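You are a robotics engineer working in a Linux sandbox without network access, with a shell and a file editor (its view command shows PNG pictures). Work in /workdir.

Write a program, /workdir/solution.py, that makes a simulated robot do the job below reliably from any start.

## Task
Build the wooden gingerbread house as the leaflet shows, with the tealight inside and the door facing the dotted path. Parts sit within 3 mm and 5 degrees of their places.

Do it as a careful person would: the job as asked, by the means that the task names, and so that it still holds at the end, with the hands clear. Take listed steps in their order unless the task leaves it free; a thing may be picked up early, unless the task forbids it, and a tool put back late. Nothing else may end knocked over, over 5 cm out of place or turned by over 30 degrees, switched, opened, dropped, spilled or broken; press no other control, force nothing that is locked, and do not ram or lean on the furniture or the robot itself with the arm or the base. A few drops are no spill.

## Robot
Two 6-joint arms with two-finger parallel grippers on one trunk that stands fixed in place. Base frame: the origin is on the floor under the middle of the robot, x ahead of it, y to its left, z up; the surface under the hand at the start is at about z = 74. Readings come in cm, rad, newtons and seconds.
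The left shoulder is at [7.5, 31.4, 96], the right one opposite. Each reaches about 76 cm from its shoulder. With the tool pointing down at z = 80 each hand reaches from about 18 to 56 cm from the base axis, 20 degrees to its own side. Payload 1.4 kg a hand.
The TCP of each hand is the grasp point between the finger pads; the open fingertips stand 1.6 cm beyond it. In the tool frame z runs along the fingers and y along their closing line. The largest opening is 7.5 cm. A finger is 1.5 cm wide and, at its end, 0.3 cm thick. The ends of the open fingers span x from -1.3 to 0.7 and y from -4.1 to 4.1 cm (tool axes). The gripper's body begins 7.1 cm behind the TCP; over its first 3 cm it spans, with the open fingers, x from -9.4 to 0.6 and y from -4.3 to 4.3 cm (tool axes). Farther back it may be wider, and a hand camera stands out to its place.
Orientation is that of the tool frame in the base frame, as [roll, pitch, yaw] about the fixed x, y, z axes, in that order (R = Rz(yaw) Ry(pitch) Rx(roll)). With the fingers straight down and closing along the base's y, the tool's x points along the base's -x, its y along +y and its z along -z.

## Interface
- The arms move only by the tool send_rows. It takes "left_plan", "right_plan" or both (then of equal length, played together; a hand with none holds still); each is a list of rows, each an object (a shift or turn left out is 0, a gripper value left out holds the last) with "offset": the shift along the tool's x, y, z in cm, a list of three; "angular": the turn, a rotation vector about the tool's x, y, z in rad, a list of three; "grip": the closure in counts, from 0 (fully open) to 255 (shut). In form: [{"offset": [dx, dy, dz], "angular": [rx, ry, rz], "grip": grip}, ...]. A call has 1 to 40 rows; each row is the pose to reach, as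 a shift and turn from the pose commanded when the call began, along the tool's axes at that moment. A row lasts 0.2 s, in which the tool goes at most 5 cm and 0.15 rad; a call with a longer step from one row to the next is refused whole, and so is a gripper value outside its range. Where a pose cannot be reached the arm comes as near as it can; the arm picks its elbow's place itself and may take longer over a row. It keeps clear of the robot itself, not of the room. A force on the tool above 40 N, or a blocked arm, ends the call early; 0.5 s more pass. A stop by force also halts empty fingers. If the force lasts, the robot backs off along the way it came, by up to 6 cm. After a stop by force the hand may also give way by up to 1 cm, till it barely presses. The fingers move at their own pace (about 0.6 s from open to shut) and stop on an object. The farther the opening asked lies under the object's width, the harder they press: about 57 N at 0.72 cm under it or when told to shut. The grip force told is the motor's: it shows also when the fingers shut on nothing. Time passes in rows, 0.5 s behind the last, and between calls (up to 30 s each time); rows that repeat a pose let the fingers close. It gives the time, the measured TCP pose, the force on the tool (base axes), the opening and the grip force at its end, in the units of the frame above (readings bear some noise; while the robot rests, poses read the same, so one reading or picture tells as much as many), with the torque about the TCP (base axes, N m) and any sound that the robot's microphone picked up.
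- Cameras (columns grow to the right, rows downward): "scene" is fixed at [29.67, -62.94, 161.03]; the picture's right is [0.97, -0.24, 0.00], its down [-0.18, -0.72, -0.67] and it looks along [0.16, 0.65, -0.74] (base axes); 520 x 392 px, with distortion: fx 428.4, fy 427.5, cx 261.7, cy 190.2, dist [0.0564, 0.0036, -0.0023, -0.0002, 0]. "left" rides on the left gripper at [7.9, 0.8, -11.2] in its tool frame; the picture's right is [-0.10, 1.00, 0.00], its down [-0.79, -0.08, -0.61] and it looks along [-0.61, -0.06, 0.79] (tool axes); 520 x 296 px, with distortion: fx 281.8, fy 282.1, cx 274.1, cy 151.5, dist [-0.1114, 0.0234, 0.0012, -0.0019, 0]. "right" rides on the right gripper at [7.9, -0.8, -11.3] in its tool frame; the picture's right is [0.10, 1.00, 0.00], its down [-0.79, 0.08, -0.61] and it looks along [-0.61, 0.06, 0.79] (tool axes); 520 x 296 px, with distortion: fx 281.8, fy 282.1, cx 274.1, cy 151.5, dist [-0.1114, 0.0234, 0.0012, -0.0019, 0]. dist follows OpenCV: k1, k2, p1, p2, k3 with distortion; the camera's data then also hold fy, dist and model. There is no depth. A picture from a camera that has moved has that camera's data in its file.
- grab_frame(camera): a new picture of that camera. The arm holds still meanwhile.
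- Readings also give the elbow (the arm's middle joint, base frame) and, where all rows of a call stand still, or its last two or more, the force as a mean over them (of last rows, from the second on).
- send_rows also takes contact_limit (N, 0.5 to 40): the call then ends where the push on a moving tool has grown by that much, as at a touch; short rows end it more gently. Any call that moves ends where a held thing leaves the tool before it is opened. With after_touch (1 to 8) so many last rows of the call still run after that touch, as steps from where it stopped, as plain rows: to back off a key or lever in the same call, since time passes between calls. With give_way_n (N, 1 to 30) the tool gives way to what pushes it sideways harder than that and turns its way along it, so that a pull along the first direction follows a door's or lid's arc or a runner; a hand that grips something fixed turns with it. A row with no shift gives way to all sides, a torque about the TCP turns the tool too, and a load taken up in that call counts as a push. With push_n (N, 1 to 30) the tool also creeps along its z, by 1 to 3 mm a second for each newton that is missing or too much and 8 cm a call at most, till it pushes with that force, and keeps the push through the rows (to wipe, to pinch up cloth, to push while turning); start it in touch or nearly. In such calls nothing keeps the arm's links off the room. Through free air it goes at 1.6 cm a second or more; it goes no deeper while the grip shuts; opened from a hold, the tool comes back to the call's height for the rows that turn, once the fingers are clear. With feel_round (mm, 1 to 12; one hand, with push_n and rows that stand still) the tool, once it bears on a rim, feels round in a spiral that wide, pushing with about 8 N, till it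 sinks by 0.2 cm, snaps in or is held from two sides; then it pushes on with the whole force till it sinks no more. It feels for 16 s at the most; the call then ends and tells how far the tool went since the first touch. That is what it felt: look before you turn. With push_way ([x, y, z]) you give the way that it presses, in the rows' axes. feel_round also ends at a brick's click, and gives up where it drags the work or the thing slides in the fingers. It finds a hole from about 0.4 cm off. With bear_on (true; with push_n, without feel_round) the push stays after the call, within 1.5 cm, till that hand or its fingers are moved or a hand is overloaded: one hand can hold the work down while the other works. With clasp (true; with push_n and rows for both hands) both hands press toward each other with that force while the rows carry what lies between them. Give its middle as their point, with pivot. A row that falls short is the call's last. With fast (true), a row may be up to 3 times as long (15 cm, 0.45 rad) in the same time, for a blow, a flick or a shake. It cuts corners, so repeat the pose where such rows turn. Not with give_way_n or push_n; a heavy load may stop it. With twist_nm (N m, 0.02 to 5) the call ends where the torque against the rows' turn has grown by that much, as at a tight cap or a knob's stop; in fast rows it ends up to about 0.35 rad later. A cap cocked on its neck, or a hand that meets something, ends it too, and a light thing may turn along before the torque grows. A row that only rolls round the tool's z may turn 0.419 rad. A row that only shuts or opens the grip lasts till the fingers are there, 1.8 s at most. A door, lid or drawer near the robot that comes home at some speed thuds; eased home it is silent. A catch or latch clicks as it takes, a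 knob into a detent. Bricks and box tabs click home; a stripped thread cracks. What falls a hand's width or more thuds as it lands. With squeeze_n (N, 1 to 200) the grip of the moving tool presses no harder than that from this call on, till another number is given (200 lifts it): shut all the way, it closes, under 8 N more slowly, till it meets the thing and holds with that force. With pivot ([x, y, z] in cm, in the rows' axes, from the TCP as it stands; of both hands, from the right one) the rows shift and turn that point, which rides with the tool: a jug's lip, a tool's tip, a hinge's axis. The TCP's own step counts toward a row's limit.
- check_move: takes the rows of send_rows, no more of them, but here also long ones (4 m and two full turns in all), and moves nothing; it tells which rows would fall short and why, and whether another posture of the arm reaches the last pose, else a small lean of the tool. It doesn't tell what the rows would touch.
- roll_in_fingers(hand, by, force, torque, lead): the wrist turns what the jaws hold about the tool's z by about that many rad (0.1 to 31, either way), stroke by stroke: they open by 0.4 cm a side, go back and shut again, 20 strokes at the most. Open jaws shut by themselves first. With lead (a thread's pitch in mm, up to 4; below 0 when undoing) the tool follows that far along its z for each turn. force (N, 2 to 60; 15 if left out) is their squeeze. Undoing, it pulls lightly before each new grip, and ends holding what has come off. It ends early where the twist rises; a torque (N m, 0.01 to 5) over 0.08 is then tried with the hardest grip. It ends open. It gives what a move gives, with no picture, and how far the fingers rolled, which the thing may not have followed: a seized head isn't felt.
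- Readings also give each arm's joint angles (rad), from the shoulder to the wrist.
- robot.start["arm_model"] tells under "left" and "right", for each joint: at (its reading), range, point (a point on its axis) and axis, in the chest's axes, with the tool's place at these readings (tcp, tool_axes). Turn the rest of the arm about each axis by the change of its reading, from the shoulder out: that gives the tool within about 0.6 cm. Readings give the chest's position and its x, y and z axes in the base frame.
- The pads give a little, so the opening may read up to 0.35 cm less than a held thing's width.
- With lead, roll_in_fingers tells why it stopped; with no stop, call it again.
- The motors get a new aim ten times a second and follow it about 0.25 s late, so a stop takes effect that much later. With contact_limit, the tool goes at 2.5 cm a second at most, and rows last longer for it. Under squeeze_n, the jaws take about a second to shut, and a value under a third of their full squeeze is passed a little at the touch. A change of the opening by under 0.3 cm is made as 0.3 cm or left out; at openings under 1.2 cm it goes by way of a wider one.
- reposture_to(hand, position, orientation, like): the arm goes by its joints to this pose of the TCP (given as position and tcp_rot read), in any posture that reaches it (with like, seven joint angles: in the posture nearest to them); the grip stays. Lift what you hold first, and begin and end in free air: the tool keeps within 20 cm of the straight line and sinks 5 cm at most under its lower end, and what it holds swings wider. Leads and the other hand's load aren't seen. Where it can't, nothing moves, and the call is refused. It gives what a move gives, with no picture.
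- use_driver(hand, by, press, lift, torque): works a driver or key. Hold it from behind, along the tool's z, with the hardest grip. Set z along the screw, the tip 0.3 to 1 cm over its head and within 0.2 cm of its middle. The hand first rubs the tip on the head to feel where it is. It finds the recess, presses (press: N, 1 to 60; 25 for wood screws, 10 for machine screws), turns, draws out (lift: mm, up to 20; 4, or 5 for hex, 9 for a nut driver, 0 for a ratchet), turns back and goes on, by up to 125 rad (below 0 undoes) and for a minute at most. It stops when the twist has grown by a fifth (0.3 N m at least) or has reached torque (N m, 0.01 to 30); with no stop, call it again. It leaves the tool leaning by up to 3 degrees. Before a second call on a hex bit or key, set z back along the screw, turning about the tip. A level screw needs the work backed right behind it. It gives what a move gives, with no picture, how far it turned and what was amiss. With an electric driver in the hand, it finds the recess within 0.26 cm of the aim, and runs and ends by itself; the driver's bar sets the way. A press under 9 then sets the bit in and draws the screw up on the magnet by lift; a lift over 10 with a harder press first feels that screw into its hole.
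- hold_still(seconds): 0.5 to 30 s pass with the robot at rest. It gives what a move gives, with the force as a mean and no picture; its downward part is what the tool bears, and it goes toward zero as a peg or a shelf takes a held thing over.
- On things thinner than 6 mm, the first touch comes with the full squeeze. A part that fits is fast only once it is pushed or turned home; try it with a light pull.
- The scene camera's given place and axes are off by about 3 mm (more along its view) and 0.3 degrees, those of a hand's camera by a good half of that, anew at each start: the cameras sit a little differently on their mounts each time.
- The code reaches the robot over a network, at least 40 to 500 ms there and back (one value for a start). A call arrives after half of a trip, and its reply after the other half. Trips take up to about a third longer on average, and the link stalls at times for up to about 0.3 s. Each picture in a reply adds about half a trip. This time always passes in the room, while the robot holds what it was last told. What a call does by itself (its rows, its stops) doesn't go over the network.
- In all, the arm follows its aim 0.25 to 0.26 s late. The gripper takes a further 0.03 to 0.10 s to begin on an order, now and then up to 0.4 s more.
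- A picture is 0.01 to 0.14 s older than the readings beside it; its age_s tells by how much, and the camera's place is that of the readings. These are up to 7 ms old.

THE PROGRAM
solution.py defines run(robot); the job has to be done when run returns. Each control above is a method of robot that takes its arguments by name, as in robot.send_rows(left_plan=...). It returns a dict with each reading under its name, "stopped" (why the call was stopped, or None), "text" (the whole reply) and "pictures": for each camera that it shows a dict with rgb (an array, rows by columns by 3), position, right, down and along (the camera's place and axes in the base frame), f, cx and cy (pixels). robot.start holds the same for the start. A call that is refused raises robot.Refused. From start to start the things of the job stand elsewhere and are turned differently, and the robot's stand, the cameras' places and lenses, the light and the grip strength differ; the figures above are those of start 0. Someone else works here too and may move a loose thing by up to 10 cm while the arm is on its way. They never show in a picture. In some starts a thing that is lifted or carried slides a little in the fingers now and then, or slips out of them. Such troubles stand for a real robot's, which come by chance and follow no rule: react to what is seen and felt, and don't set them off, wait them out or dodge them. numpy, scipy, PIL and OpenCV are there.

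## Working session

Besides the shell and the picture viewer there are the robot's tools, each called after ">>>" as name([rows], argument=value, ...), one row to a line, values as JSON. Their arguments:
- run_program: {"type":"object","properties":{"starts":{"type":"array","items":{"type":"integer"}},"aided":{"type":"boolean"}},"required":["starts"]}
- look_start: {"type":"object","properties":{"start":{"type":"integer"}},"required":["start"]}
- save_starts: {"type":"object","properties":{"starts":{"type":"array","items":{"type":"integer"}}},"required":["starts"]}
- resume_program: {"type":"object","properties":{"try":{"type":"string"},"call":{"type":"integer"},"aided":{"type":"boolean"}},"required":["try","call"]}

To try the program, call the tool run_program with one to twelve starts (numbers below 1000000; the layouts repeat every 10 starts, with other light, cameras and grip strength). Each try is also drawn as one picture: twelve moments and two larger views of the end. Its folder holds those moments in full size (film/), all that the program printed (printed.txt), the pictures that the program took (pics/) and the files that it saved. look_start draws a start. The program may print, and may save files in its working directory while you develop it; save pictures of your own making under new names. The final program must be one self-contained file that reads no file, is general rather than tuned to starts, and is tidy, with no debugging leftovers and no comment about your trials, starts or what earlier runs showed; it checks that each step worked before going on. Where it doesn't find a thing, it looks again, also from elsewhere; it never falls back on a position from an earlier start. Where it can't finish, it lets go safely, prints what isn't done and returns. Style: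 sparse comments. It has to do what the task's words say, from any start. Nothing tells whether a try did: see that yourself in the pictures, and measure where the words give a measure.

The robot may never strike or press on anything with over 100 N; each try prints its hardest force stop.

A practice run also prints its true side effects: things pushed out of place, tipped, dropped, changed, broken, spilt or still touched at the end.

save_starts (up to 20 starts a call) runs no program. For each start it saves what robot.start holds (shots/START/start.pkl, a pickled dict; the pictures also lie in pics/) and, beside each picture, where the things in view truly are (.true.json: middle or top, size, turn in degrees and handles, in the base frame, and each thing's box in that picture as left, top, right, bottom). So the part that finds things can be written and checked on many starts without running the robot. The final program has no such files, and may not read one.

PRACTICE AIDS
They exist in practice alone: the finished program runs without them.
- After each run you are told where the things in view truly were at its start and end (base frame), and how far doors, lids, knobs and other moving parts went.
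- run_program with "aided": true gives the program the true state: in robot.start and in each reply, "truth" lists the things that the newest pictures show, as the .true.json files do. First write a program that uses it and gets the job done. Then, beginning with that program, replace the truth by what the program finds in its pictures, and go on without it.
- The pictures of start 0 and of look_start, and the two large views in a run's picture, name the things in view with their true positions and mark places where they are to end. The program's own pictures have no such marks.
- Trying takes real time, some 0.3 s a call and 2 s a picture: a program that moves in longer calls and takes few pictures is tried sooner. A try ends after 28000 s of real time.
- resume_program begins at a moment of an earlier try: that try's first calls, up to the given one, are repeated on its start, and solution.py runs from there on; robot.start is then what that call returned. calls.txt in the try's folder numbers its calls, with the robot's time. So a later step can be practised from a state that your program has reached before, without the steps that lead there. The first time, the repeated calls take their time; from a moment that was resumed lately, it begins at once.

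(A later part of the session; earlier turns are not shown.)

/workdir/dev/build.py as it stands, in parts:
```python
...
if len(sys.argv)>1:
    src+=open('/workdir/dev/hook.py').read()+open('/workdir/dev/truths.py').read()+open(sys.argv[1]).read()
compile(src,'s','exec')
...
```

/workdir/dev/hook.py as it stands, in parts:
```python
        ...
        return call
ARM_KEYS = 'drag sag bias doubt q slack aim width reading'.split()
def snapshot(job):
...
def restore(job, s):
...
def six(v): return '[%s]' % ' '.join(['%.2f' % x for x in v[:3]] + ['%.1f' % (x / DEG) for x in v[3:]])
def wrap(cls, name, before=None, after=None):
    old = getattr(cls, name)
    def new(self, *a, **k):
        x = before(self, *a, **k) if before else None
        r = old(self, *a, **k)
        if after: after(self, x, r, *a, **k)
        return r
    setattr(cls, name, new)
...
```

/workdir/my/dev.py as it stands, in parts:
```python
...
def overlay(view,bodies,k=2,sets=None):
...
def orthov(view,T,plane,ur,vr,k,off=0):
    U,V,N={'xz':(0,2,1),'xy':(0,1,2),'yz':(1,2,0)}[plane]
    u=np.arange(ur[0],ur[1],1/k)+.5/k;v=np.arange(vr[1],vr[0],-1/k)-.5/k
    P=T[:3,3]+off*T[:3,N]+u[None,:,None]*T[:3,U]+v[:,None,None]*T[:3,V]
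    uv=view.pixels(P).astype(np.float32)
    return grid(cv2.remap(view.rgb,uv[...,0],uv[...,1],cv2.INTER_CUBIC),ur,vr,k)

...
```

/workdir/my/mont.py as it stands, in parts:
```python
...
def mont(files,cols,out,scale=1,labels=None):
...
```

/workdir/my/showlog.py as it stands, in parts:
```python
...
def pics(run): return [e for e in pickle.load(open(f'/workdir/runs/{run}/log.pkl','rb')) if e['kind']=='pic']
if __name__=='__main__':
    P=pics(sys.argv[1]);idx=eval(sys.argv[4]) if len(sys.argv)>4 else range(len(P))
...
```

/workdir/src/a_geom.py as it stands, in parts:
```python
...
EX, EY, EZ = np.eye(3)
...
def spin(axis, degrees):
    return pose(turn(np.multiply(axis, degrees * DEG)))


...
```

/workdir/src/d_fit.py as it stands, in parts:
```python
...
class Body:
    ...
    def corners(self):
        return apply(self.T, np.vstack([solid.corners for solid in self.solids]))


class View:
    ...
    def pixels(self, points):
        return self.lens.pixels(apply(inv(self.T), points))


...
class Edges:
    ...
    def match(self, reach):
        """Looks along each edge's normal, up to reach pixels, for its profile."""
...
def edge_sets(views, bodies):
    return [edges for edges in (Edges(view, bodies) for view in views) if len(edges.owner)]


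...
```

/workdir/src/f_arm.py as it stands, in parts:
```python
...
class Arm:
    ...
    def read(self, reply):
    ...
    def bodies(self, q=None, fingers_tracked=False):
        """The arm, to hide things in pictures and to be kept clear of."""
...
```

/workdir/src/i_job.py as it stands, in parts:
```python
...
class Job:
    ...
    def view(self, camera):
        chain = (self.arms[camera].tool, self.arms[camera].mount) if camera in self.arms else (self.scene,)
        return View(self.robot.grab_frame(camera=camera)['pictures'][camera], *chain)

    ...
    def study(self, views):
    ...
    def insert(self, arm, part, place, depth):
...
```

```bash
cd /workdir; cut -c1-250 runs/012_start7/log.txt | sed 's/look.*| \([lr]\[\)/look \1/' | head -230
```

```text
    2 c3      travel left 1 to [ 21.52  52.07 101.69] qerr [ 0 12  0  3  0 -2]
    4 c4      travel right 1 to [ 21.65 -52.22 102.17] qerr [-2 -5 -3 -6 -2  2]
    5 c5      look scene baseb:260/274 holdh:96/143 windg:19/43 doorg:37/45 roofp:216/216 roofp:188/194 ridgb:84/84 |  | base [-0.04 0.03
    7 c6      travel left 1 to [31.37 18.02 99.95] qerr [ 5  0  2 -4 -9  5]
    9 c7      look l[-0.22 -0.81 -0.21 -0.8 -2.3 0.7] | base [0.04 0.02 
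   10 c8      travel left 1 to [36.76 15.59 93.91] qerr [-1  3 -1  2 -8 -5]
   11 c9      look l[0.30 0.06 -0.01 -0.1 0.3 -0.0] | base [0.02 0.02 
   12 c10     travel left 1 to [35.85 27.39 95.91] qerr [-6 -2  6 -4  1  1]
   13 c11     look l[-0.01 0.32 -0.15 -0.2 -0.6 -0.2] | base [-0.01 -0.0
   13 c11   bias [ -3.6    4.1   -7.08 -39.46  10.04 -12.29] [-1.28 -0.49  0.28]
   15 c12     travel left 1 to [ 21.43  52.11 102.04] qerr [ 0  0 -4  4  4 -4]
   17 c13     travel right 1 to [ 31.51 -18.2   99.76] qerr [  7   9   0  -2   3 -12]
   18 c14     look r[-0.23 -0.13 0.68 2.3 -1.3 -2.0] | base [0.02 0.03 
   20 c15     travel right 1 to [ 36.8  -15.57  94.2 ] qerr [-1 -2 -7  7 -3  6]
   21 c16     look r[-0.04 -0.10 -0.02 0.1 0.1 -0.5] | base [0.04 -0.01
   22 c17     travel right 1 to [ 35.85 -27.37  95.94] qerr [-5  2  0  1  2  5]
   23 c18     look r[-0.05 0.16 -0.01 -0.2 -0.4 0.2] | base [-0.01 -0.0
   23 c18   bias [  5.3  -17.21  10.83 -16.09  37.12 -31.78] [ 0.01  0.53 -0.77]
   25 c19     travel right 1 to [ 21.41 -52.09 101.97] qerr [-1 -1  2  1  2  2]
   25 c19   STEP 0
   25 c19   PICK right tealight [45.54 14.9  74.  ] tool z [ 0.7   0.1  -0.71]
   25 c20     jaws right 5.35 -> 5.4 0.1
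   28 c21     travel right 2 to [39.84 14.04 81.45] qerr [  2  -7   2   2 -10  -7]
   29 c22     look r[0.49 -0.04 -0.04 0.6 0.2 -1.1] | base [-0.03 -0.0
   30 c23       slide [0.37 -0.09 -3.75 0.2 0.4 -1.3] -> [-0.57 0.21 -0.15 -0.5 -0.4 0.5] F [2.6, 3.1, 1.2]
   30 c23         (read) [-0.57 0.21 -0.15 -0.5 -0.4 0.5] 
   31 c24         (read) [-0.30 0.12 -0.11 -0.2 0.1 1.5] 
   32 c25         (read) [0.01 0.04 0.02 -0.3 0.5 -0.0] ok
   33 c26     look r[-0.14 -0.23 0.17 0.4 0.1 -0.1] | base [-0.06 -0.0
   33 c26       off [-0.14 -0.29 0.22 0.0 0.6 0.0] 
   33 c26         (read) [-0.14 -0.29 0.22 0.0 0.6 0.0] 
   34 c27         (read) [0.10 0.06 -0.05 -0.1 0.5 -0.0] 
   35 c28         (read) [0.05 0.04 -0.04 0.1 0.3 0.4] ok
   36 c29     look r[-0.01 0.02 0.01 0.1 -0.1 -0.2] | base [0.01 -0.03
   36 c29       off [0.06 0.09 -0.04 0.1 0.2 0.3] ok
   38 c30       slide [0.06 0.10 -3.54 0.1 0.2 0.3] -> [0.33 -0.08 -0.04 -0.1 0.5 0.1] F [0.6, -0.5, 0.4]
   38 c30         (read) [0.33 -0.08 -0.04 -0.1 0.5 0.1] 
   39 c31         (read) [0.00 0.01 0.02 -0.1 -0.4 0.5] ok
   40 c32     look r[-0.14 -0.01 0.02 0.1 -0.0 -0.0] | base [-0.03 -0.0
   40 c32       off [-0.16 0.01 0.06 0.0 -0.4 0.6] 
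   40 c32         (read) [-0.16 0.01 0.06 0.0 -0.4 0.6] 
   41 c33         (read) [-0.01 0.01 0.03 -0.1 0.0 0.4] ok
   43 c34     look r[-0.01 -0.02 0.00 0.1 -0.0 -0.1] | base [-0.02 -0.0
   43 c34       off [0.00 -0.04 0.02 -0.0 0.0 0.4] ok
   44 c35     jaws right 0 -> 3.53 58.2
   45 c36       slide [1.06 -0.01 1.06 0.0 0.0 0.0] -> [0.62 -0.16 0.40 0.3 0.4 -0.3] F [-1.1, -1.2, -1.2]
   47 c37     look r[0.09 -0.04 0.07 0.1 0.1 -0.1] | base [-0.04 -0.0 | held[0.02 -0.04 -0.21 0.3 0.3 -0.0]
   47 c37   INSERT tealight
   47 c37       part [-14.24 -6.65 -1.15 0.3 -0.6 -35.4]
   51 c38     travel right 3 to [50.79 -0.38 79.7 ] qerr [ 1  4  2  7  9 -1]
   58 c39     travel left 1 to [44.66 13.9  80.51] qerr [  7   1   1   2 -14   3]
   58 c39     watcher left [37.91 23.84 87.24] [ 0.49 -0.75 -0.45]
   60 c41     look l[0.28 -0.31 -0.16 0.2 0.1 0.4] r[-0.12 -0.02 -0.12 -0.4 -0.3 -0.0] | base [0.01 0.09  | held[0.01 -0.02 0.00 0.0 0.0 0.0]
   60 c41       part [0.19 -0.41 1.81 -0.6 -0.1 0.0]
   62 c42       slide [-0.35 0.15 -0.94 -0.3 0.5 0.2] -> [0.15 -0.08 0.06 0.2 0.2 -0.1] F [-0.4, -0.9, 0.5]
   62 c42         (read) [0.11 0.01 -0.15 0.0 -0.3 -0.0] 
   63 c43         (read) [0.04 -0.06 -0.15 -0.5 0.2 -0.8] 
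   64 c44         (read) [0.02 -0.03 -0.05 -0.4 0.3 -0.8] ok
   67 c46     look l[-0.02 0.07 -0.02 -0.0 -0.1 0.1] r[0.08 -0.03 0.10 -0.2 -0.0 -0.1] | base [-0.01 -0.0 | held[0.05 0.07 0.02 -0.1 0.1 0.0]
   67 c46       part [0.08 0.09 0.72 -0.6 0.3 -0.4]
   67 c46       off [0.08 0.09 -0.18 -0.6 0.3 -0.4] 
   67 c46         (read) [0.08 0.09 -0.18 -0.6 0.3 -0.4] 
   69 c47         (read) [0.17 -0.16 -0.34 -0.8 -0.3 0.8] 
   70 c48         (read) [0.01 0.05 -0.17 -0.3 0.2 0.5] 
   74 c51     look l[-0.04 0.05 -0.04 -0.1 -0.1 0.0] r[-0.01 -0.00 0.04 -0.1 -0.1 -0.0] | base [0.01 -0.05 | held[0.01 0.01 0.00 -0.0 0.0 0.0]
   74 c51       part [0.02 0.02 0.68 -0.6 0.3 0.4]
   74 c51       off [0.02 0.02 -0.22 -0.6 0.3 0.4] 
   74 c51         (read) [0.02 0.02 -0.22 -0.6 0.3 0.4] 
   76 c52         (read) [0.08 -0.12 -0.18 -1.1 0.2 0.2] 
   78 c53         (read) [0.06 -0.08 -0.16 -1.0 0.3 0.2] 
   82 c56     look l[-0.05 0.06 -0.05 -0.1 -0.1 0.0] r[-0.04 0.02 0.01 -0.1 -0.1 -0.0] | base [0.01 -0.02 | held[0.05 0.02 0.01 -0.0 0.1 -0.0]
   82 c56       part [0.06 -0.01 0.79 -0.4 -0.1 1.7]
   82 c56       off [0.06 -0.01 -0.11 -0.4 -0.1 1.7] ok
   83 c57       slide [-0.63 -0.06 -0.70 -1.3 0.4 -1.1] -> [-0.34 -0.12 -0.27 -0.1 0.1 0.4] F [1.5, -0.4, 4.4]
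   86 c59     look l[-0.05 0.03 -0.04 -0.1 -0.1 0.1] r[-0.06 0.04 0.02 -0.2 -0.1 -0.1] | base [0.02 -0.03 | held[0.02 -0.02 0.00 0.1 0.0 0.0]
   86 c59       part [-0.03 0.12 0.31 -0.3 0.4 0.2]
   88 c60       slide [-0.43 -0.09 -0.29 -0.5 -0.1 0.2] -> [-0.63 -0.14 -0.20 0.0 -0.8 0.0] F [0.2, 0.4, 1.0]
   90 c62     look l[-0.06 0.04 -0.03 0.0 -0.1 0.0] r[0.01 0.07 0.11 -0.1 -0.1 -0.1] | base [0.15 -0.05 | held[0.02 0.03 0.01 0.0 0.2 0.0]
   90 c62       part [-0.36 0.42 0.32 0.6 0.8 1.0]
   92 c63       slide [0.41 -0.00 0.41 0.0 0.0 0.0] -> [-0.16 -0.02 -0.03 0.1 -0.4 -0.1] F [-0.8, -1.9, -1.0]
   94 c65     look l[-0.04 0.03 -0.02 -0.0 -0.0 -0.0] r[0.07 0.05 0.07 -0.1 -0.0 0.0] | base [0.01 -0.01 | held[0.02 -0.03 0.00 0.0 0.0 0.0]
   94 c65       part [-0.42 0.45 0.98 0.9 1.0 1.2]
   94 c65         (read) [-0.42 0.45 0.08 0.9 1.0 1.2] 
   96 c66         (read) [0.10 -0.16 -0.21 -0.3 -0.6 2.0] 
   97 c67         (read) [-0.05 0.07 -0.05 0.3 -0.3 2.0] 
  100 c70     look l[-0.04 0.03 -0.02 -0.0 -0.1 0.0] r[-0.04 0.04 0.01 -0.1 -0.1 0.0] | base [-0.00 -0.0 | held[-0.01 -0.00 -0.00 -0.0 -0.0 0.0]
  100 c70       part [0.00 0.03 0.84 0.2 -0.5 2.0]
  100 c70       off [0.00 0.03 -0.06 0.2 -0.5 2.0] ok
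  102 c71       slide [-0.71 -0.03 -0.69 -1.1 0.2 -1.8] -> [-0.16 -0.29 0.11 0.8 -0.3 -0.1] F [2.2, 1.6, 0.3]
  104 c73     look l[-0.04 0.04 -0.01 -0.0 -0.1 0.1] r[0.06 0.05 0.06 -0.1 -0.1 -0.2] | base [-0.02 0.02 | held[0.02 0.02 0.02 -0.0 0.0 0.0]
  104 c73       part [0.10 0.35 -0.17 0.8 -0.2 -0.5]
  105 c74     jaws right 5.35 -> 5.33 0.0
  106 c75       slide [0.00 0.00 3.50 0.0 0.0 0.0] -> [-0.36 -0.09 -0.08 0.3 -0.5 -0.2] F [-0.5, 0.8, -0.2]
  108 c77     look l[-0.01 0.05 -0.00 -0.0 -0.0 -0.1] r[0.03 0.00 -0.03 -0.1 -0.3 0.0] | base [-0.02 0.01
  108 c77      built tealight [0.19 0.26 -0.09 1.0 -0.4 -0.5]
  108 c77   STEP 1
  109 c77   PICK left side wall [55.8  31.51 74.8 ] tool z [ 0.11  0.56 -0.82]
  110 c78     jaws left 2.2 -> 2.26 0.1
  113 c80     travel left 2 to [54.79 27.02 86.21] qerr [-5 -6  1 -1 -2  3]
  114 c81     look l[-0.07 -0.10 -0.08 0.1 -0.1 -0.1] | base [0.00 0.00 
  115 c82       slide [-0.42 -0.15 -3.65 0.0 0.0 -1.6] -> [-0.07 -0.02 -0.04 0.0 -0.0 -0.0] F [4.3, -1.6, 1.2]
  115 c82         (read) [-0.07 -0.02 -0.04 0.0 -0.0 -0.0] ok
  116 c83     look l[-0.06 -0.02 0.03 -0.0 -0.0 -0.0] | base [0.00 0.00 
  116 c83       off [-0.22 -0.05 0.06 -0.0 -0.0 -0.1] ok
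  117 c84       slide [-0.21 -0.05 -3.44 -0.0 -0.0 -0.1] -> [-0.09 -0.15 -0.19 0.4 -0.1 -0.3] F [-2.8, 1.2, 0.0]
  117 c84         (read) [-0.09 -0.15 -0.19 0.4 -0.1 -0.3] 
  118 c85         (read) [-0.09 -0.06 -0.10 0.3 -0.4 0.4] ok
  119 c86     look l[0.01 0.00 0.04 0.0 -0.0 -0.0] | base [0.00 0.00 
  119 c86       off [-0.03 -0.06 -0.09 0.6 -0.3 0.5] ok
  120 c87     jaws left 0 -> 0.5 57.9
  122 c88       slide [1.50 0.10 2.12 0.0 0.0 0.0] -> [0.29 0.20 0.39 -0.7 0.1 0.5] F [4.3, -0.9, -1.0]
  123 c89     look l[0.04 -0.04 0.07 -0.0 -0.1 -0.0] | base [0.00 0.00  | held[-0.01 0.07 0.06 -2.8 0.2 -0.3]
  123 c89   INSERT side wall
  123 c89       part [2.37 35.77 1.29 -1.6 -1.2 84.4]
  130 c90     travel right 2 to [ 21.31 -52.12 102.45] qerr [ -3 -17   0   1   3   1]
  134 c91     travel left 3 to [50.65 -4.02 88.35] qerr [-1  5 -4 12  3 -1]
  141 c92     travel right 1 to [ 52.33 -20.11  83.12] qerr [ 3  2  6 -7  3  5]
  141 c92     watcher right [ 51.14 -33.02  87.76] [ 0.06  0.95 -0.3 ]
  143 c94     look l[0.33 -0.21 0.09 -0.6 0.3 0.5] r[-0.61 0.13 -0.03 -0.8 -0.2 0.6] | base [0.05 0.14  | held[-0.02 0.01 -0.03 0.4 
  143 c94       part [-0.55 0.51 7.00 1.8 0.4 -2.1]
  144 c95       slide [0.05 0.37 -0.82 -0.2 0.4 2.8] -> [0.17 0.06 0.09 -0.0 0.3 -0.1] F [-2.2, 1.8, -0.6]
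  144 c95         (read) [-0.12 0.06 -0.17 -0.1 0.3 0.1] 
  145 c96         (read) [0.06 -0.06 -0.02 -0.3 -0.1 -0.0] 
  146 c97         (read) [-0.03 0.01 -0.21 -0.1 0.1 -0.0] 
  149 c100    look l[-0.09 0.10 0.09 -0.4 -0.0 -0.2] r[-0.09 -0.02 -0.05 -0.1 0.0 0.1] | base [0.13 -0.04 | held[0.04 0.01 -0.01 0.1
  149 c100      part [0.19 0.30 6.14 0.1 0.3 0.4]
  149 c100      off [0.19 0.30 -0.21 0.1 0.3 0.4] 
  149 c100        (read) [0.19 0.30 -0.21 0.1 0.3 0.4] 
  151 c101        (read) [0.02 0.02 -0.10 0.2 0.2 -0.2] 
  152 c102        (read) [0.02 0.01 -0.10 0.1 0.2 -0.1] 
  154 c104    look l[0.14 -0.14 -0.01 0.0 0.1 0.2] r[-0.08 -0.09 0.00 -0.0 -0.1 -0.0] | base [-0.07 0.02 | held[-0.00 0.03 -0.01 0.2 -0.1 0.5]
  154 c104      part [-0.16 -0.19 6.18 0.3 0.2 -0.0]
  154 c104      off [-0.16 -0.19 -0.17 0.3 0.2 -0.0] 
  154 c104        (read) [-0.16 -0.19 -0.17 0.3 0.2 -0.0] 
  155 c105        (read) [-0.04 0.02 -0.13 0.8 -0.1 0.0] 
  156 c106        (read) [-0.04 0.02 -0.13 0.8 -0.1 0.0] 
  159 c109    look l[0.08 -0.04 0.03 -0.1 0.1 0.1] r[-0.05 -0.07 -0.02 0.0 -0.1 -0.0] | base [0.01 -0.00 | held[-0.00 0.01 -0.01 0.1 0.1 0.0]
  159 c109      part [-0.01 0.00 6.29 0.9 -0.2 0.2]
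  159 c109      off [-0.01 0.00 -0.06 0.9 -0.2 0.2] ok
  161 c110      slide [-0.55 -0.09 -0.82 -0.8 -0.2 0.4] -> [0.09 -0.10 0.18 0.5 0.1 0.1] F [4.2, -3.9, 0.0]
  164 c112    look l[0.04 0.06 0.10 -0.3 0.1 0.1] r[-0.02 -0.03 -0.03 0.0 -0.0 0.0] | base [0.04 -0.02 | held[0.00 0.01 0.01 0.1 0.0 0.1]
  164 c112      part [0.07 0.02 5.03 -0.1 0.2 -0.1]
  166 c113      slide [-1.24 0.01 -1.58 0.1 0.2 0.0] -> [-0.08 0.07 -0.05 0.0 0.2 -0.0] F [0.7, -0.4, 0.6]
  168 c115    look l[-0.02 -0.05 0.00 -0.1 -0.2 0.0] r[-0.04 -0.01 -0.03 0.0 -0.0 0.0] | base [-0.02 -0.0 | held[0.02 0.02 0.02 0.3 0.1 -0.1]
  168 c115      part [0.07 0.02 3.18 0.3 0.1 -0.0]
  170 c116      slide [-1.22 -0.04 -1.58 -0.2 0.1 0.2] -> [-0.06 -0.01 -0.04 0.0 0.1 0.0] F [-0.7, 0.5, -0.1]
  173 c118    look l[-0.01 -0.02 0.01 -0.2 0.0 0.1] r[-0.02 -0.01 -0.03 0.1 -0.0 0.0] | base [0.02 0.00  | held[0.01 -0.02 -0.00 0.0 -0.2 -0.2]
  173 c118      part [0.03 0.01 1.24 0.2 -0.1 -0.4]
  175 c119      slide [-0.84 -0.02 -1.16 0.1 -0.1 0.4] -> [-0.14 0.01 -0.15 0.1 -0.2 0.1] F [-0.7, 1.3, 0.6]
  178 c121    look l[-0.00 -0.03 -0.01 -0.1 0.1 0.0] r[-0.02 -0.02 -0.01 0.0 -0.0 -0.0] | base [-0.00 0.00 | held[0.01 0.01 -0.01 0.1 -0.1 0.2]
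  178 c121      part [0.04 -0.01 0.01 0.0 -0.2 0.1]
  179 c122    jaws left 2.2 -> 2.21 0.0
  180 c123      slide [0.00 0.00 3.50 0.0 0.0 0.0] -> [0.05 -0.09 0.16 0.1 -0.1 -0.2] F [3.0, -3.6, 0.4]
  183 c125    look l[0.06 -0.01 0.07 -0.3 0.0 0.1] r[-0.03 -0.02 -0.02 0.0 -0.0 0.0] | base [-0.01 0.00
  183 c125     built tealight [-0.05 -0.03 -0.01 -0.0 0.2 -0.0]
  183 c125     built side wall [0.04 -0.01 0.01 0.4 0.0 0.2]
  183 c125  STEP 2
  184 c125  PICK left side wall [54.17 19.79 74.8 ] tool z [-0.03 -0.57 -0.82]
  185 c126    jaws left 2.2 -> 2.21 0.1
  187 c127    travel left 2 to [54.3  24.69 85.89] qerr [-7 -2  8 -9  9  4]
  189 c128    look l[0.08 -0.16 -0.33 -0.1 -0.1 -0.2] | base [-0.03 -0.0
  190 c129      slide [0.19 -0.28 -3.85 -0.0 0.4 -0.9] -> [0.15 0.16 0.16 -0.2 0.1 0.1] F [2.9, 0.3, -0.4]
  190 c129        (read) [0.15 0.16 0.16 -0.2 0.1 0.1] 
  191 c130        (read) [-0.09 -0.00 -0.14 0.1 0.1 -0.0] 
  192 c131        (read) [0.01 -0.01 0.02 0.3 0.1 0.6] ok
  193 c132    look l[-0.11 -0.02 -0.09 0.2 0.0 0.0] | base [-0.02 0.04
  193 c132      off [-0.15 -0.06 -0.01 0.2 0.1 0.7] ok
  194 c133      slide [-0.15 -0.06 -3.51 0.2 0.1 0.7] -> [0.00 0.08 0.06 -0.1 0.0 0.3] F [-7.1, -0.4, -0.6]
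  194 c133        (read) [0.00 0.08 0.06 -0.1 0.0 0.3] 
  195 c134        (read) [0.11 -0.00 0.08 -0.1 0.3 -0.3] ok
  196 c135    look l[-0.03 0.00 -0.11 0.0 0.0 0.1] | base [0.01 0.02 
  196 c135      off [0.09 0.02 -0.01 -0.1 0.4 -0.3] ok
  197 c136    jaws left 0 -> 0.5 57.9
  199 c137      slide [1.48 -0.10 2.14 0.0 0.0 0.0] -> [0.11 0.09 0.16 0.1 -0.0 -0.1] F [3.8, -1.1, -0.4]
  200 c138    look l[0.01 -0.07 0.01 0.1 -0.0 -0.2] | base [-0.00 0.04 | held[-0.04 0.18 -0.01 1.5 -0.6 -0.2]
  200 c138  INSERT side wall
  200 c138      part [2.27 15.43 1.58 0.6 -1.8 -96.4]
  205 c139    travel left 2 to [50.92  4.46 88.1 ] qerr [ -1   2   6   3 -10  -7]
  207 c139    watcher right [ 51.09 -32.49  88.21] [ 0.06  0.95 -0.29]
  210 c141    look l[0.03 -0.22 0.05 0.0 0.0 0.3] r[-0.10 -0.06 -0.01 0.1 -0.1 -0.0] | base [0.01 -0.02 | held[0.15
  210 c141      part [-0.11 0.05 7.08 1.9 1.4 -1.3]
  211 c142      slide [-0.43 -0.13 -0.60 -0.9 1.4 2.1] -> [0.27 0.04 0.02 0.0 0.4 0.1] F [-0.7, 0.5, -1.5]
  211 c142        (read) [-0.25 0.03 -0.17 0.0 0.4 -0.1] 
  212 c143        (read) [-0.03 -0.05 -0.06 -0.1 -0.1 -0.1] ok
  214 c145    look l[0.03 0.12 0.11 -0.4 -0.0 -0.1] r[-0.00 -0.00 -0.04 0.0 0.0 0.0] | base [0.06 -0.00 | held[0.04
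  214 c145      part [0.04 0.12 6.18 -0.7 0.1 0.7]
  214 c145      off [0.04 0.12 -0.17 -0.7 0.1 0.7] 
  214 c145        (read) [0.04 0.12 -0.17 -0.7 0.1 0.7] 
  216 c146        (read) [0.02 0.05 0.02 -0.7 0.1 -0.2] ok
  218 c148    look l[0.00 0.03 0.03 -0.1 -0.0 -0.0] r[-0.00 0.00 -0.02 0.0 0.0 0.0] | base [0.01 -0.00 | held[-0.00
  218 c148      part [0.03 0.10 6.37 -0.5 0.2 0.1]
  218 c148      off [0.03 0.10 0.02 -0.5 0.2 0.1] 
  218 c148        (read) [0.03 0.10 0.02 -0.5 0.2 0.1] 
  219 c149        (read) [-0.04 -0.04 -0.00 -0.8 0.4 -0.1] ok
  221 c151    look l[-0.01 0.01 0.00 -0.0 -0.1 -0.0] r[-0.01 0.00 -0.03 0.0 0.0 0.0] | base [-0.00 -0.0 | held[0.00
  221 c151      part [-0.02 -0.03 6.37 -1.1 0.4 0.5]
  221 c151      off [-0.02 -0.03 0.02 -1.1 0.4 0.5] ok
  222 c152      slide [-0.63 0.06 -0.88 0.6 0.4 -1.0] -> [-0.57 -0.06 -0.38 0.0 -0.8 -0.0] F [1.7, -1.3, 2.0]
  224 c154    look l[0.04 -0.13 -0.06 0.1 -0.0 0.2] r[-0.04 -0.03 0.01 0.0 -0.0 -0.0] | base [-0.06 0.03 | held[0.01
  224 c154      part [0.25 -0.30 5.97 -0.1 -1.0 -0.6]
  227 c155      slide [-1.26 -0.28 -1.54 0.5 -1.0 0.4] -> [-1.58 -0.45 -1.16 1.1 -2.1 -0.6] F [-6.0, 2.2, 3.6]
  229 c157    look l[-0.05 0.02 -0.01 -0.1 -0.1 -0.1] r[-0.01 0.00 -0.01 0.0 -0.0 -0.0] | base [0.04 -0.02 | held[-0
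  229 c157      part [0.90 -0.48 5.91 -1.3 -2.3 -0.1]
  230 c158      slide [0.26 0.01 0.35 0.0 0.0 0.0] -> [0.04 -0.01 0.08 -0.0 0.1 0.0] F [4.0, -2.5, 0.1]
  232 c160    look l[0.09 0.03 0.07 -0.1 0.2 0.1] r[0.00 -0.01 -0.01 0.0 -0.0 0.0] | base [0.01 0.02  | held[-0.01 
  232 c160      part [0.83 -0.44 6.13 -1.1 -2.0 -0.2]
  234 c161      slide [-0.38 -0.34 0.57 1.0 -2.0 -0.5] -> [-0.10 0.06 -0.02 -0.1 -0.1 -0.2] F [1.4, -0.8, -0.6]
  234 c161        (read) [0.07 0.06 0.08 -0.0 -0.1 0.2] 
  235 c162        (read) [0.04 0.00 0.06 -0.1 0.0 -0.0] ok
  237 c164    look l[-0.03 -0.02 0.02 -0.0 -0.1 -0.0] r[-0.01 0.00 0.00 -0.0 -0.0 0.0] | base [-0.02 -0.0 | held[0.
  237 c164      part [0.11 0.01 6.45 0.3 0.1 0.2]
  237 c164      off [0.11 0.01 0.10 0.3 0.1 0.2] 
  237 c164        (read) [0.11 0.01 0.10 0.3 0.1 0.2] 
  238 c165        (read) [0.06 -0.15 0.04 0.1 0.3 -0.3] 
  239 c166        (read) [-0.16 0.01 0.05 0.3 0.7 -0.1] 
  242 c169    look l[-0.04 -0.03 -0.04 0.0 -0.1 -0.0] r[-0.02 -0.00 -0.00 -0.0 0.0 0.0] | base [0.00 0.00  | held[0
  242 c169      part [0.01 0.02 6.34 0.2 0.3 0.4]
  242 c169      off [0.01 0.02 -0.01 0.2 0.3 0.4] ok
  243 c170      slide [-0.63 -0.01 -0.84 -0.4 0.3 -0.2] -> [-0.08 0.04 -0.11 -0.3 0.1 0.0] F [2.9, -2.9, 0.7]
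  246 c172    look l[-0.02 -0.01 -0.04 -0.1 -0.0 0.0] r[-0.01 -0.00 -0.01 0.0 0.0 0.0] | base [0.01 0.01  | held[0.
  246 c172      part [0.00 0.08 5.43 0.5 0.0 0.0]
  248 c173      slide [-1.14 0.01 -1.64 -0.4 0.0 0.3] -> [-0.08 -0.02 -0.10 0.1 0.0 -0.2] F [-3.4, 0.8, -0.7]
  251 c175    look l[0.04 0.07 0.06 -0.1 0.1 -0.0] r[0.01 0.00 -0.01 0.0 0.0 0.0] | base [0.03 0.00  | held[0.04 0.
  251 c175      part [0.05 0.10 3.45 0.3 0.0 -0.2]
  253 c176      slide [-1.18 0.04 -1.61 -0.1 0.0 0.3] -> [-0.10 0.07 -0.10 -0.1 0.0 0.0] F [-1.3, 1.8, -0.9]
  256 c178    look l[-0.02 0.03 0.01 -0.0 0.1 -0.1] r[0.01 0.00 -0.00 0.0 0.0 0.0] | base [0.00 -0.00 | held[0.01 
  256 c178      part [0.05 0.09 1.61 0.1 -0.0 -0.1]
  258 c179      slide [-1.06 0.04 -1.46 -0.0 -0.0 0.1] -> [-0.13 0.20 -0.12 -0.4 -0.1 -0.1] F [-2.9, 1.0, -0.3]
  261 c181    look l[0.01 -0.09 -0.06 0.1 0.0 0.1] r[-0.02 -0.01 0.01 0.0 -0.0 -0.0] | base [-0.05 0.01 | held[-0.0
  261 c181      part [-0.04 0.08 -0.02 0.3 -0.6 0.2]
```

View /workdir/runs/012_start7/film.png

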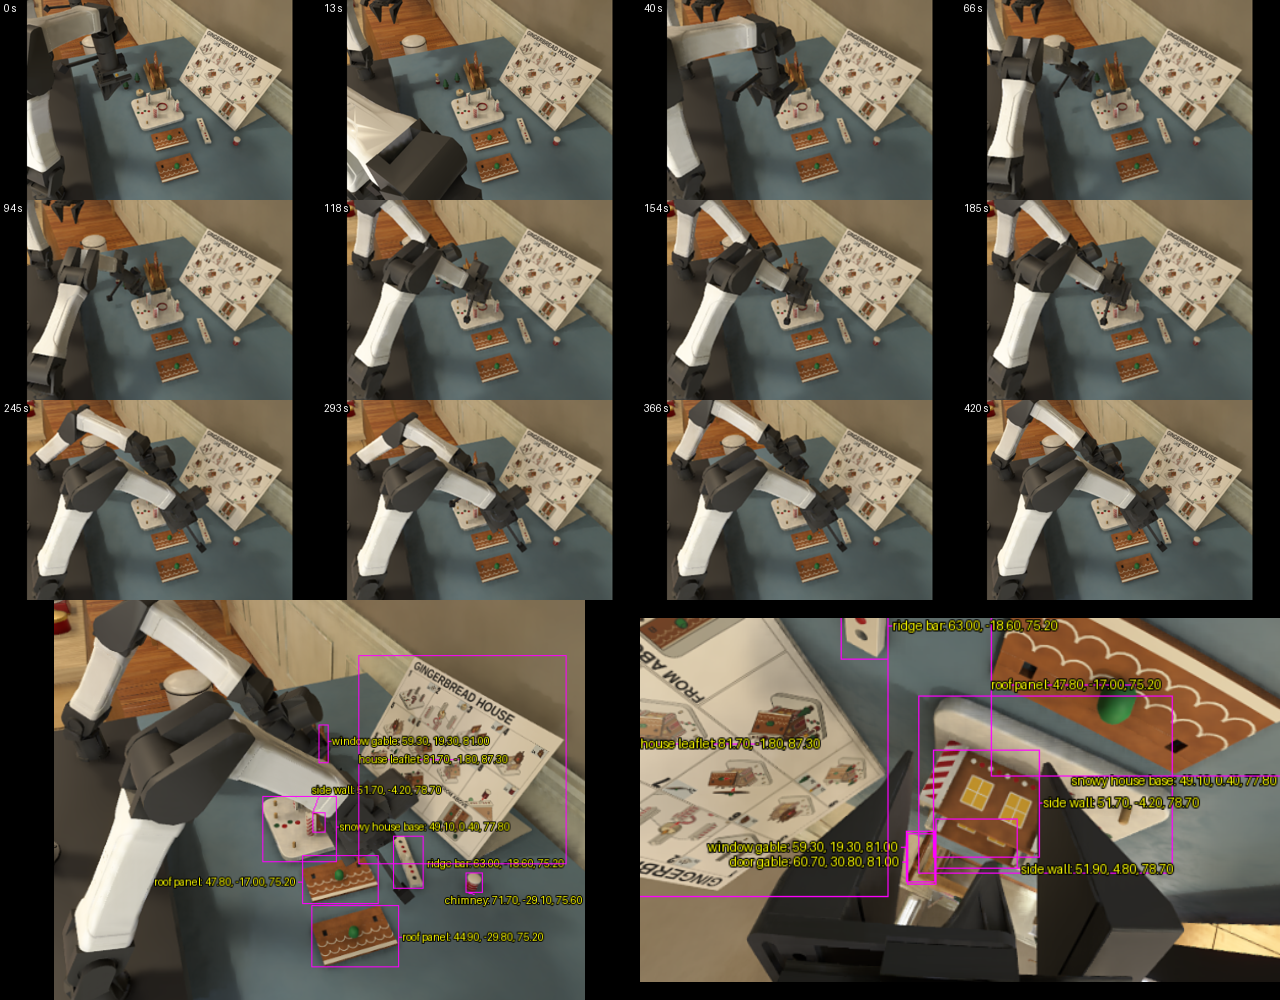

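```bash
cd /workdir; cat > dev/view.py <<'EOF'
import sys,os,pickle,glob
os.environ.setdefault('OMP_NUM_THREADS','1')
sys.path.insert(0,'/workdir')
from my.dev import *
_h=open('/workdir/dev/hook.py').read()
exec(_h[_h.index('ARM_KEYS ='):_h.index('def wrap(')])
class Run:
    def __init__(s,name):
        s.dir=glob.glob(f'/workdir/runs/{name}*')[0] if not name.startswith('/') else name;s.recs=[]
        with open(s.dir+'/snaps.pkl','rb') as f:
            try:
                while 1:s.recs.append(pickle.load(f))
            except EOFError:pass
        s.looks={r['call']:r for r in s.recs if r['kind']=='look'}
        s.start=[r for r in s.recs if 'start' in r][0]['start']
        class R:
            start=s.start
            class Refused(Exception):pass
            def reposture_to(x,**k):return s.start
        s.job=Job(R())
    def pic(s,n,c,p):
        f=glob.glob(f'{s.dir}/pics/{n:03d}_{c}.png')[0]
        return dict(p,rgb=cv2.imread(f)[:,:,::-1])
    def load(s,call,when='after'):
        r=s.looks[call];j=s.job;restore(j,r[when])
        return [View(s.pic(n,c,p),*((j.arms[c].tool,j.arms[c].mount) if c in j.arms else (j.scene,))) for n,c,p in r['pics']]
    def show(s,calls,out='/tmp/v.png',k=2,when='after',dots=False,cols=2,crop=None,refit=False):
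        ims=[];lab=[]
        for c in calls:
            vs=s.load(c,'before' if refit else when)
            if refit: s.job.study(vs)
            B=s.job.bodies()
            for v,(n,cam,p) in zip(vs,s.looks[c]['pics']):
                sets=None
                if dots:
                    sets=edge_sets([v],B)
                    for e in sets:e.match(2)
                im=overlay(v,B,k,sets)
                if crop:
                    held=[a.held for a in s.job.arms.values() if a.held]
                    t=held[0] if held else s.job.built[-1]
                    u=(v.pixels(t.corners().mean(0))+.5)*k;u=np.array(im.shape[1::-1])-u
                    im=cv2.getRectSubPix(im,(crop,crop*3//4),tuple(map(float,u)))
                ims.append(im[::-1,::-1].copy() if cam=='scene' else im);lab.append(f'{n} {cam}')
        mont(ims,cols,out,1,lab)
if __name__=='__main__':
    kw=dict(a.split('=') for a in sys.argv[3:]);Run(sys.argv[1]).show(eval(sys.argv[2]+','),**{k:eval(v) for k,v in kw.items()})
EOF
export OMP_NUM_THREADS=1 OPENBLAS_NUM_THREADS=1; ls runs/012_start7/pics | sed -n 7,12p; python dev/view.py 012 73,100,104 k=1.7
```

```text
007_scene.json
007_scene.png
010_left.json
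010_left.png
012_left.json
012_left.pngTraceback (most recent call last):
  File "/workdir/dev/view.py", line 47, in <module>
    kw=dict(a.split('=') for a in sys.argv[3:]);Run(sys.argv[1]).show(eval(sys.argv[2]+','),**{k:eval(v) for k,v in kw.items()})
                                                ~~~~~~~~~~~~~~~~~~~~~^^^^^^^^^^^^^^^^^^^^^^^^^^^^^^^^^^^^^^^^^^^^^^^^^^^^^^^^^^^
  File "/workdir/dev/view.py", line 30, in show
    vs=s.load(c,'before' if refit else when)
  File "/workdir/dev/view.py", line 26, in load
    return [View(s.pic(n,c,p),*((j.arms[c].tool,j.arms[c].mount) if c in j.arms else (j.scene,))) for n,c,p in r['pics']]
                 ~~~~~^^^^^^^
  File "/workdir/dev/view.py", line 22, in pic
    f=glob.glob(f'{s.dir}/pics/{n:03d}_{c}.png')[0]
      ~~~~~~~~~~~~~~~~~~~~~~~~~~~~~~~~~~~~~~~~~~^^^
IndexError: list index out of range
```

View /tmp/v.png

```text
The path /tmp/v.png does not exist. Please provide a valid path.
```

```bash
cd /workdir; python - <<'EOF'
p='dev/view.py';s=open(p).read()
s=s.replace("""        f=glob.glob(f'{s.dir}/pics/{n:03d}_{c}.png')[0]
""","""        if not hasattr(s,'files'):
            fs=sorted((f for f in glob.glob(s.dir+'/pics/*.png') if int(os.path.basename(f).split('_')[0])),key=lambda f:int(os.path.basename(f).split('_')[0]))
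            ns=sorted({x[0] for r in s.recs for x in r.get('pics',[])});s.files=dict(zip(ns,fs))
            if len(ns)!=len(fs):print('pictures',len(ns),len(fs))
        f=s.files[n];assert c in f[-10:]
""")
open(p,'w').write(s)
EOF
export OMP_NUM_THREADS=1 OPENBLAS_NUM_THREADS=1; python dev/view.py 012 73,100,104 k=1.7
```

```text
(no output)
```

View /tmp/v.png

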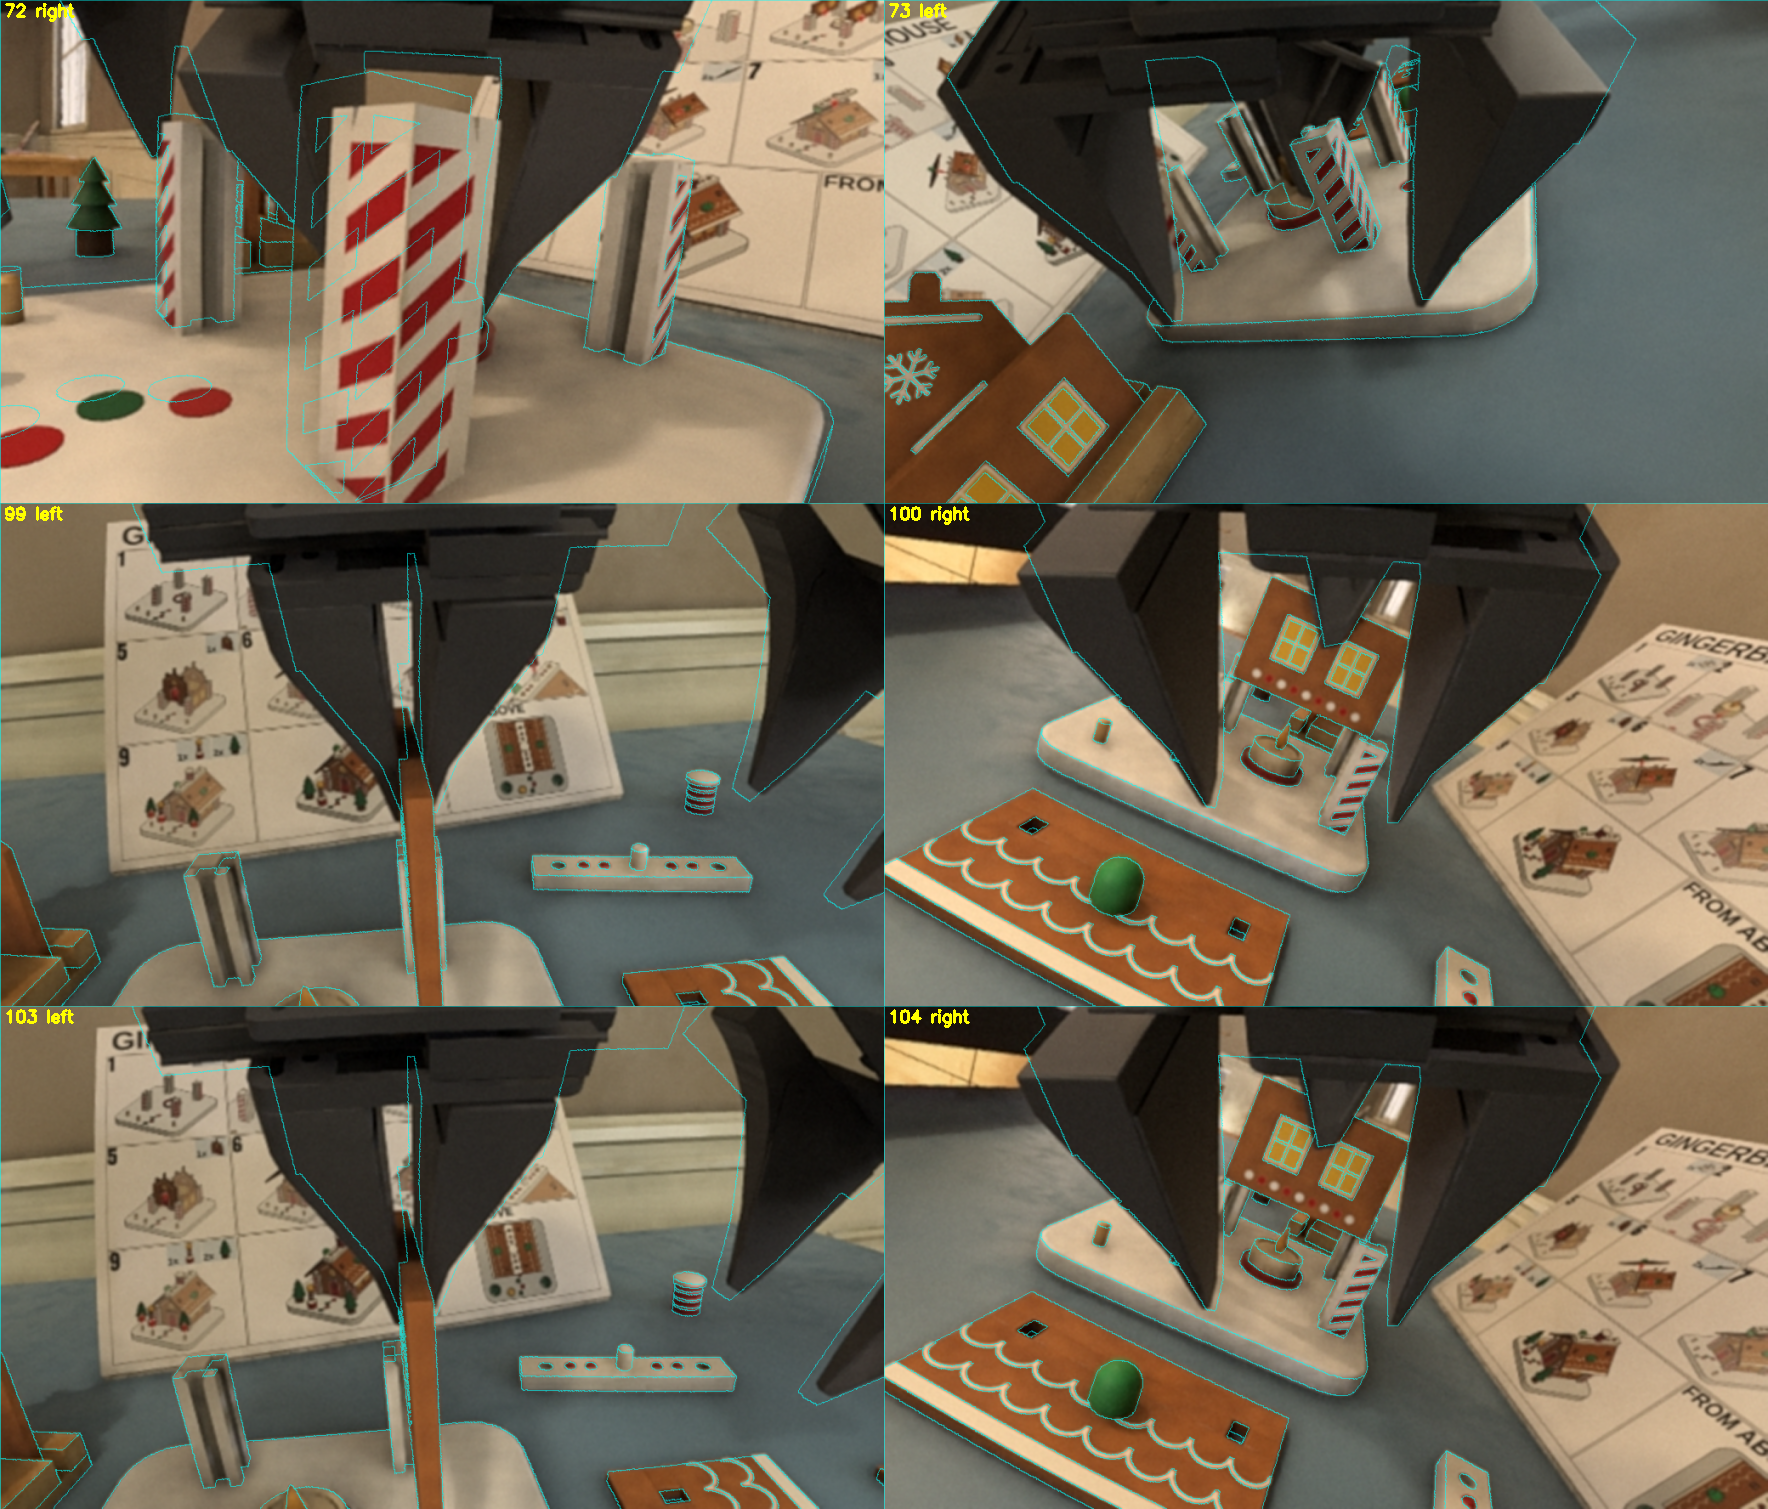

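```bash
cd /workdir; export OMP_NUM_THREADS=1 OPENBLAS_NUM_THREADS=1; cat > /tmp/a.py <<'EOF'
exec(open('/workdir/dev/view.py').read().split("if __name__")[0])
R=Run('012');ims=[]
for c in (104,109,151):
    vs=R.load(c);t=R.job.arms['left'].held
    T=t.T
    if (vs[1].T[:3,3]-T[:3,3])@T[:3,1]>0:T=T@spin(EZ,180)
    ims.append(np.clip(orthov(vs[1],T,'xz',(-5.2,5.2),(-.6,3),90,-.3),0,255).astype(np.uint8)[:,:,::-1])
mont(ims,1,'/tmp/v.png')
EOF
python /tmp/a.py
```

```text
(no output)
```

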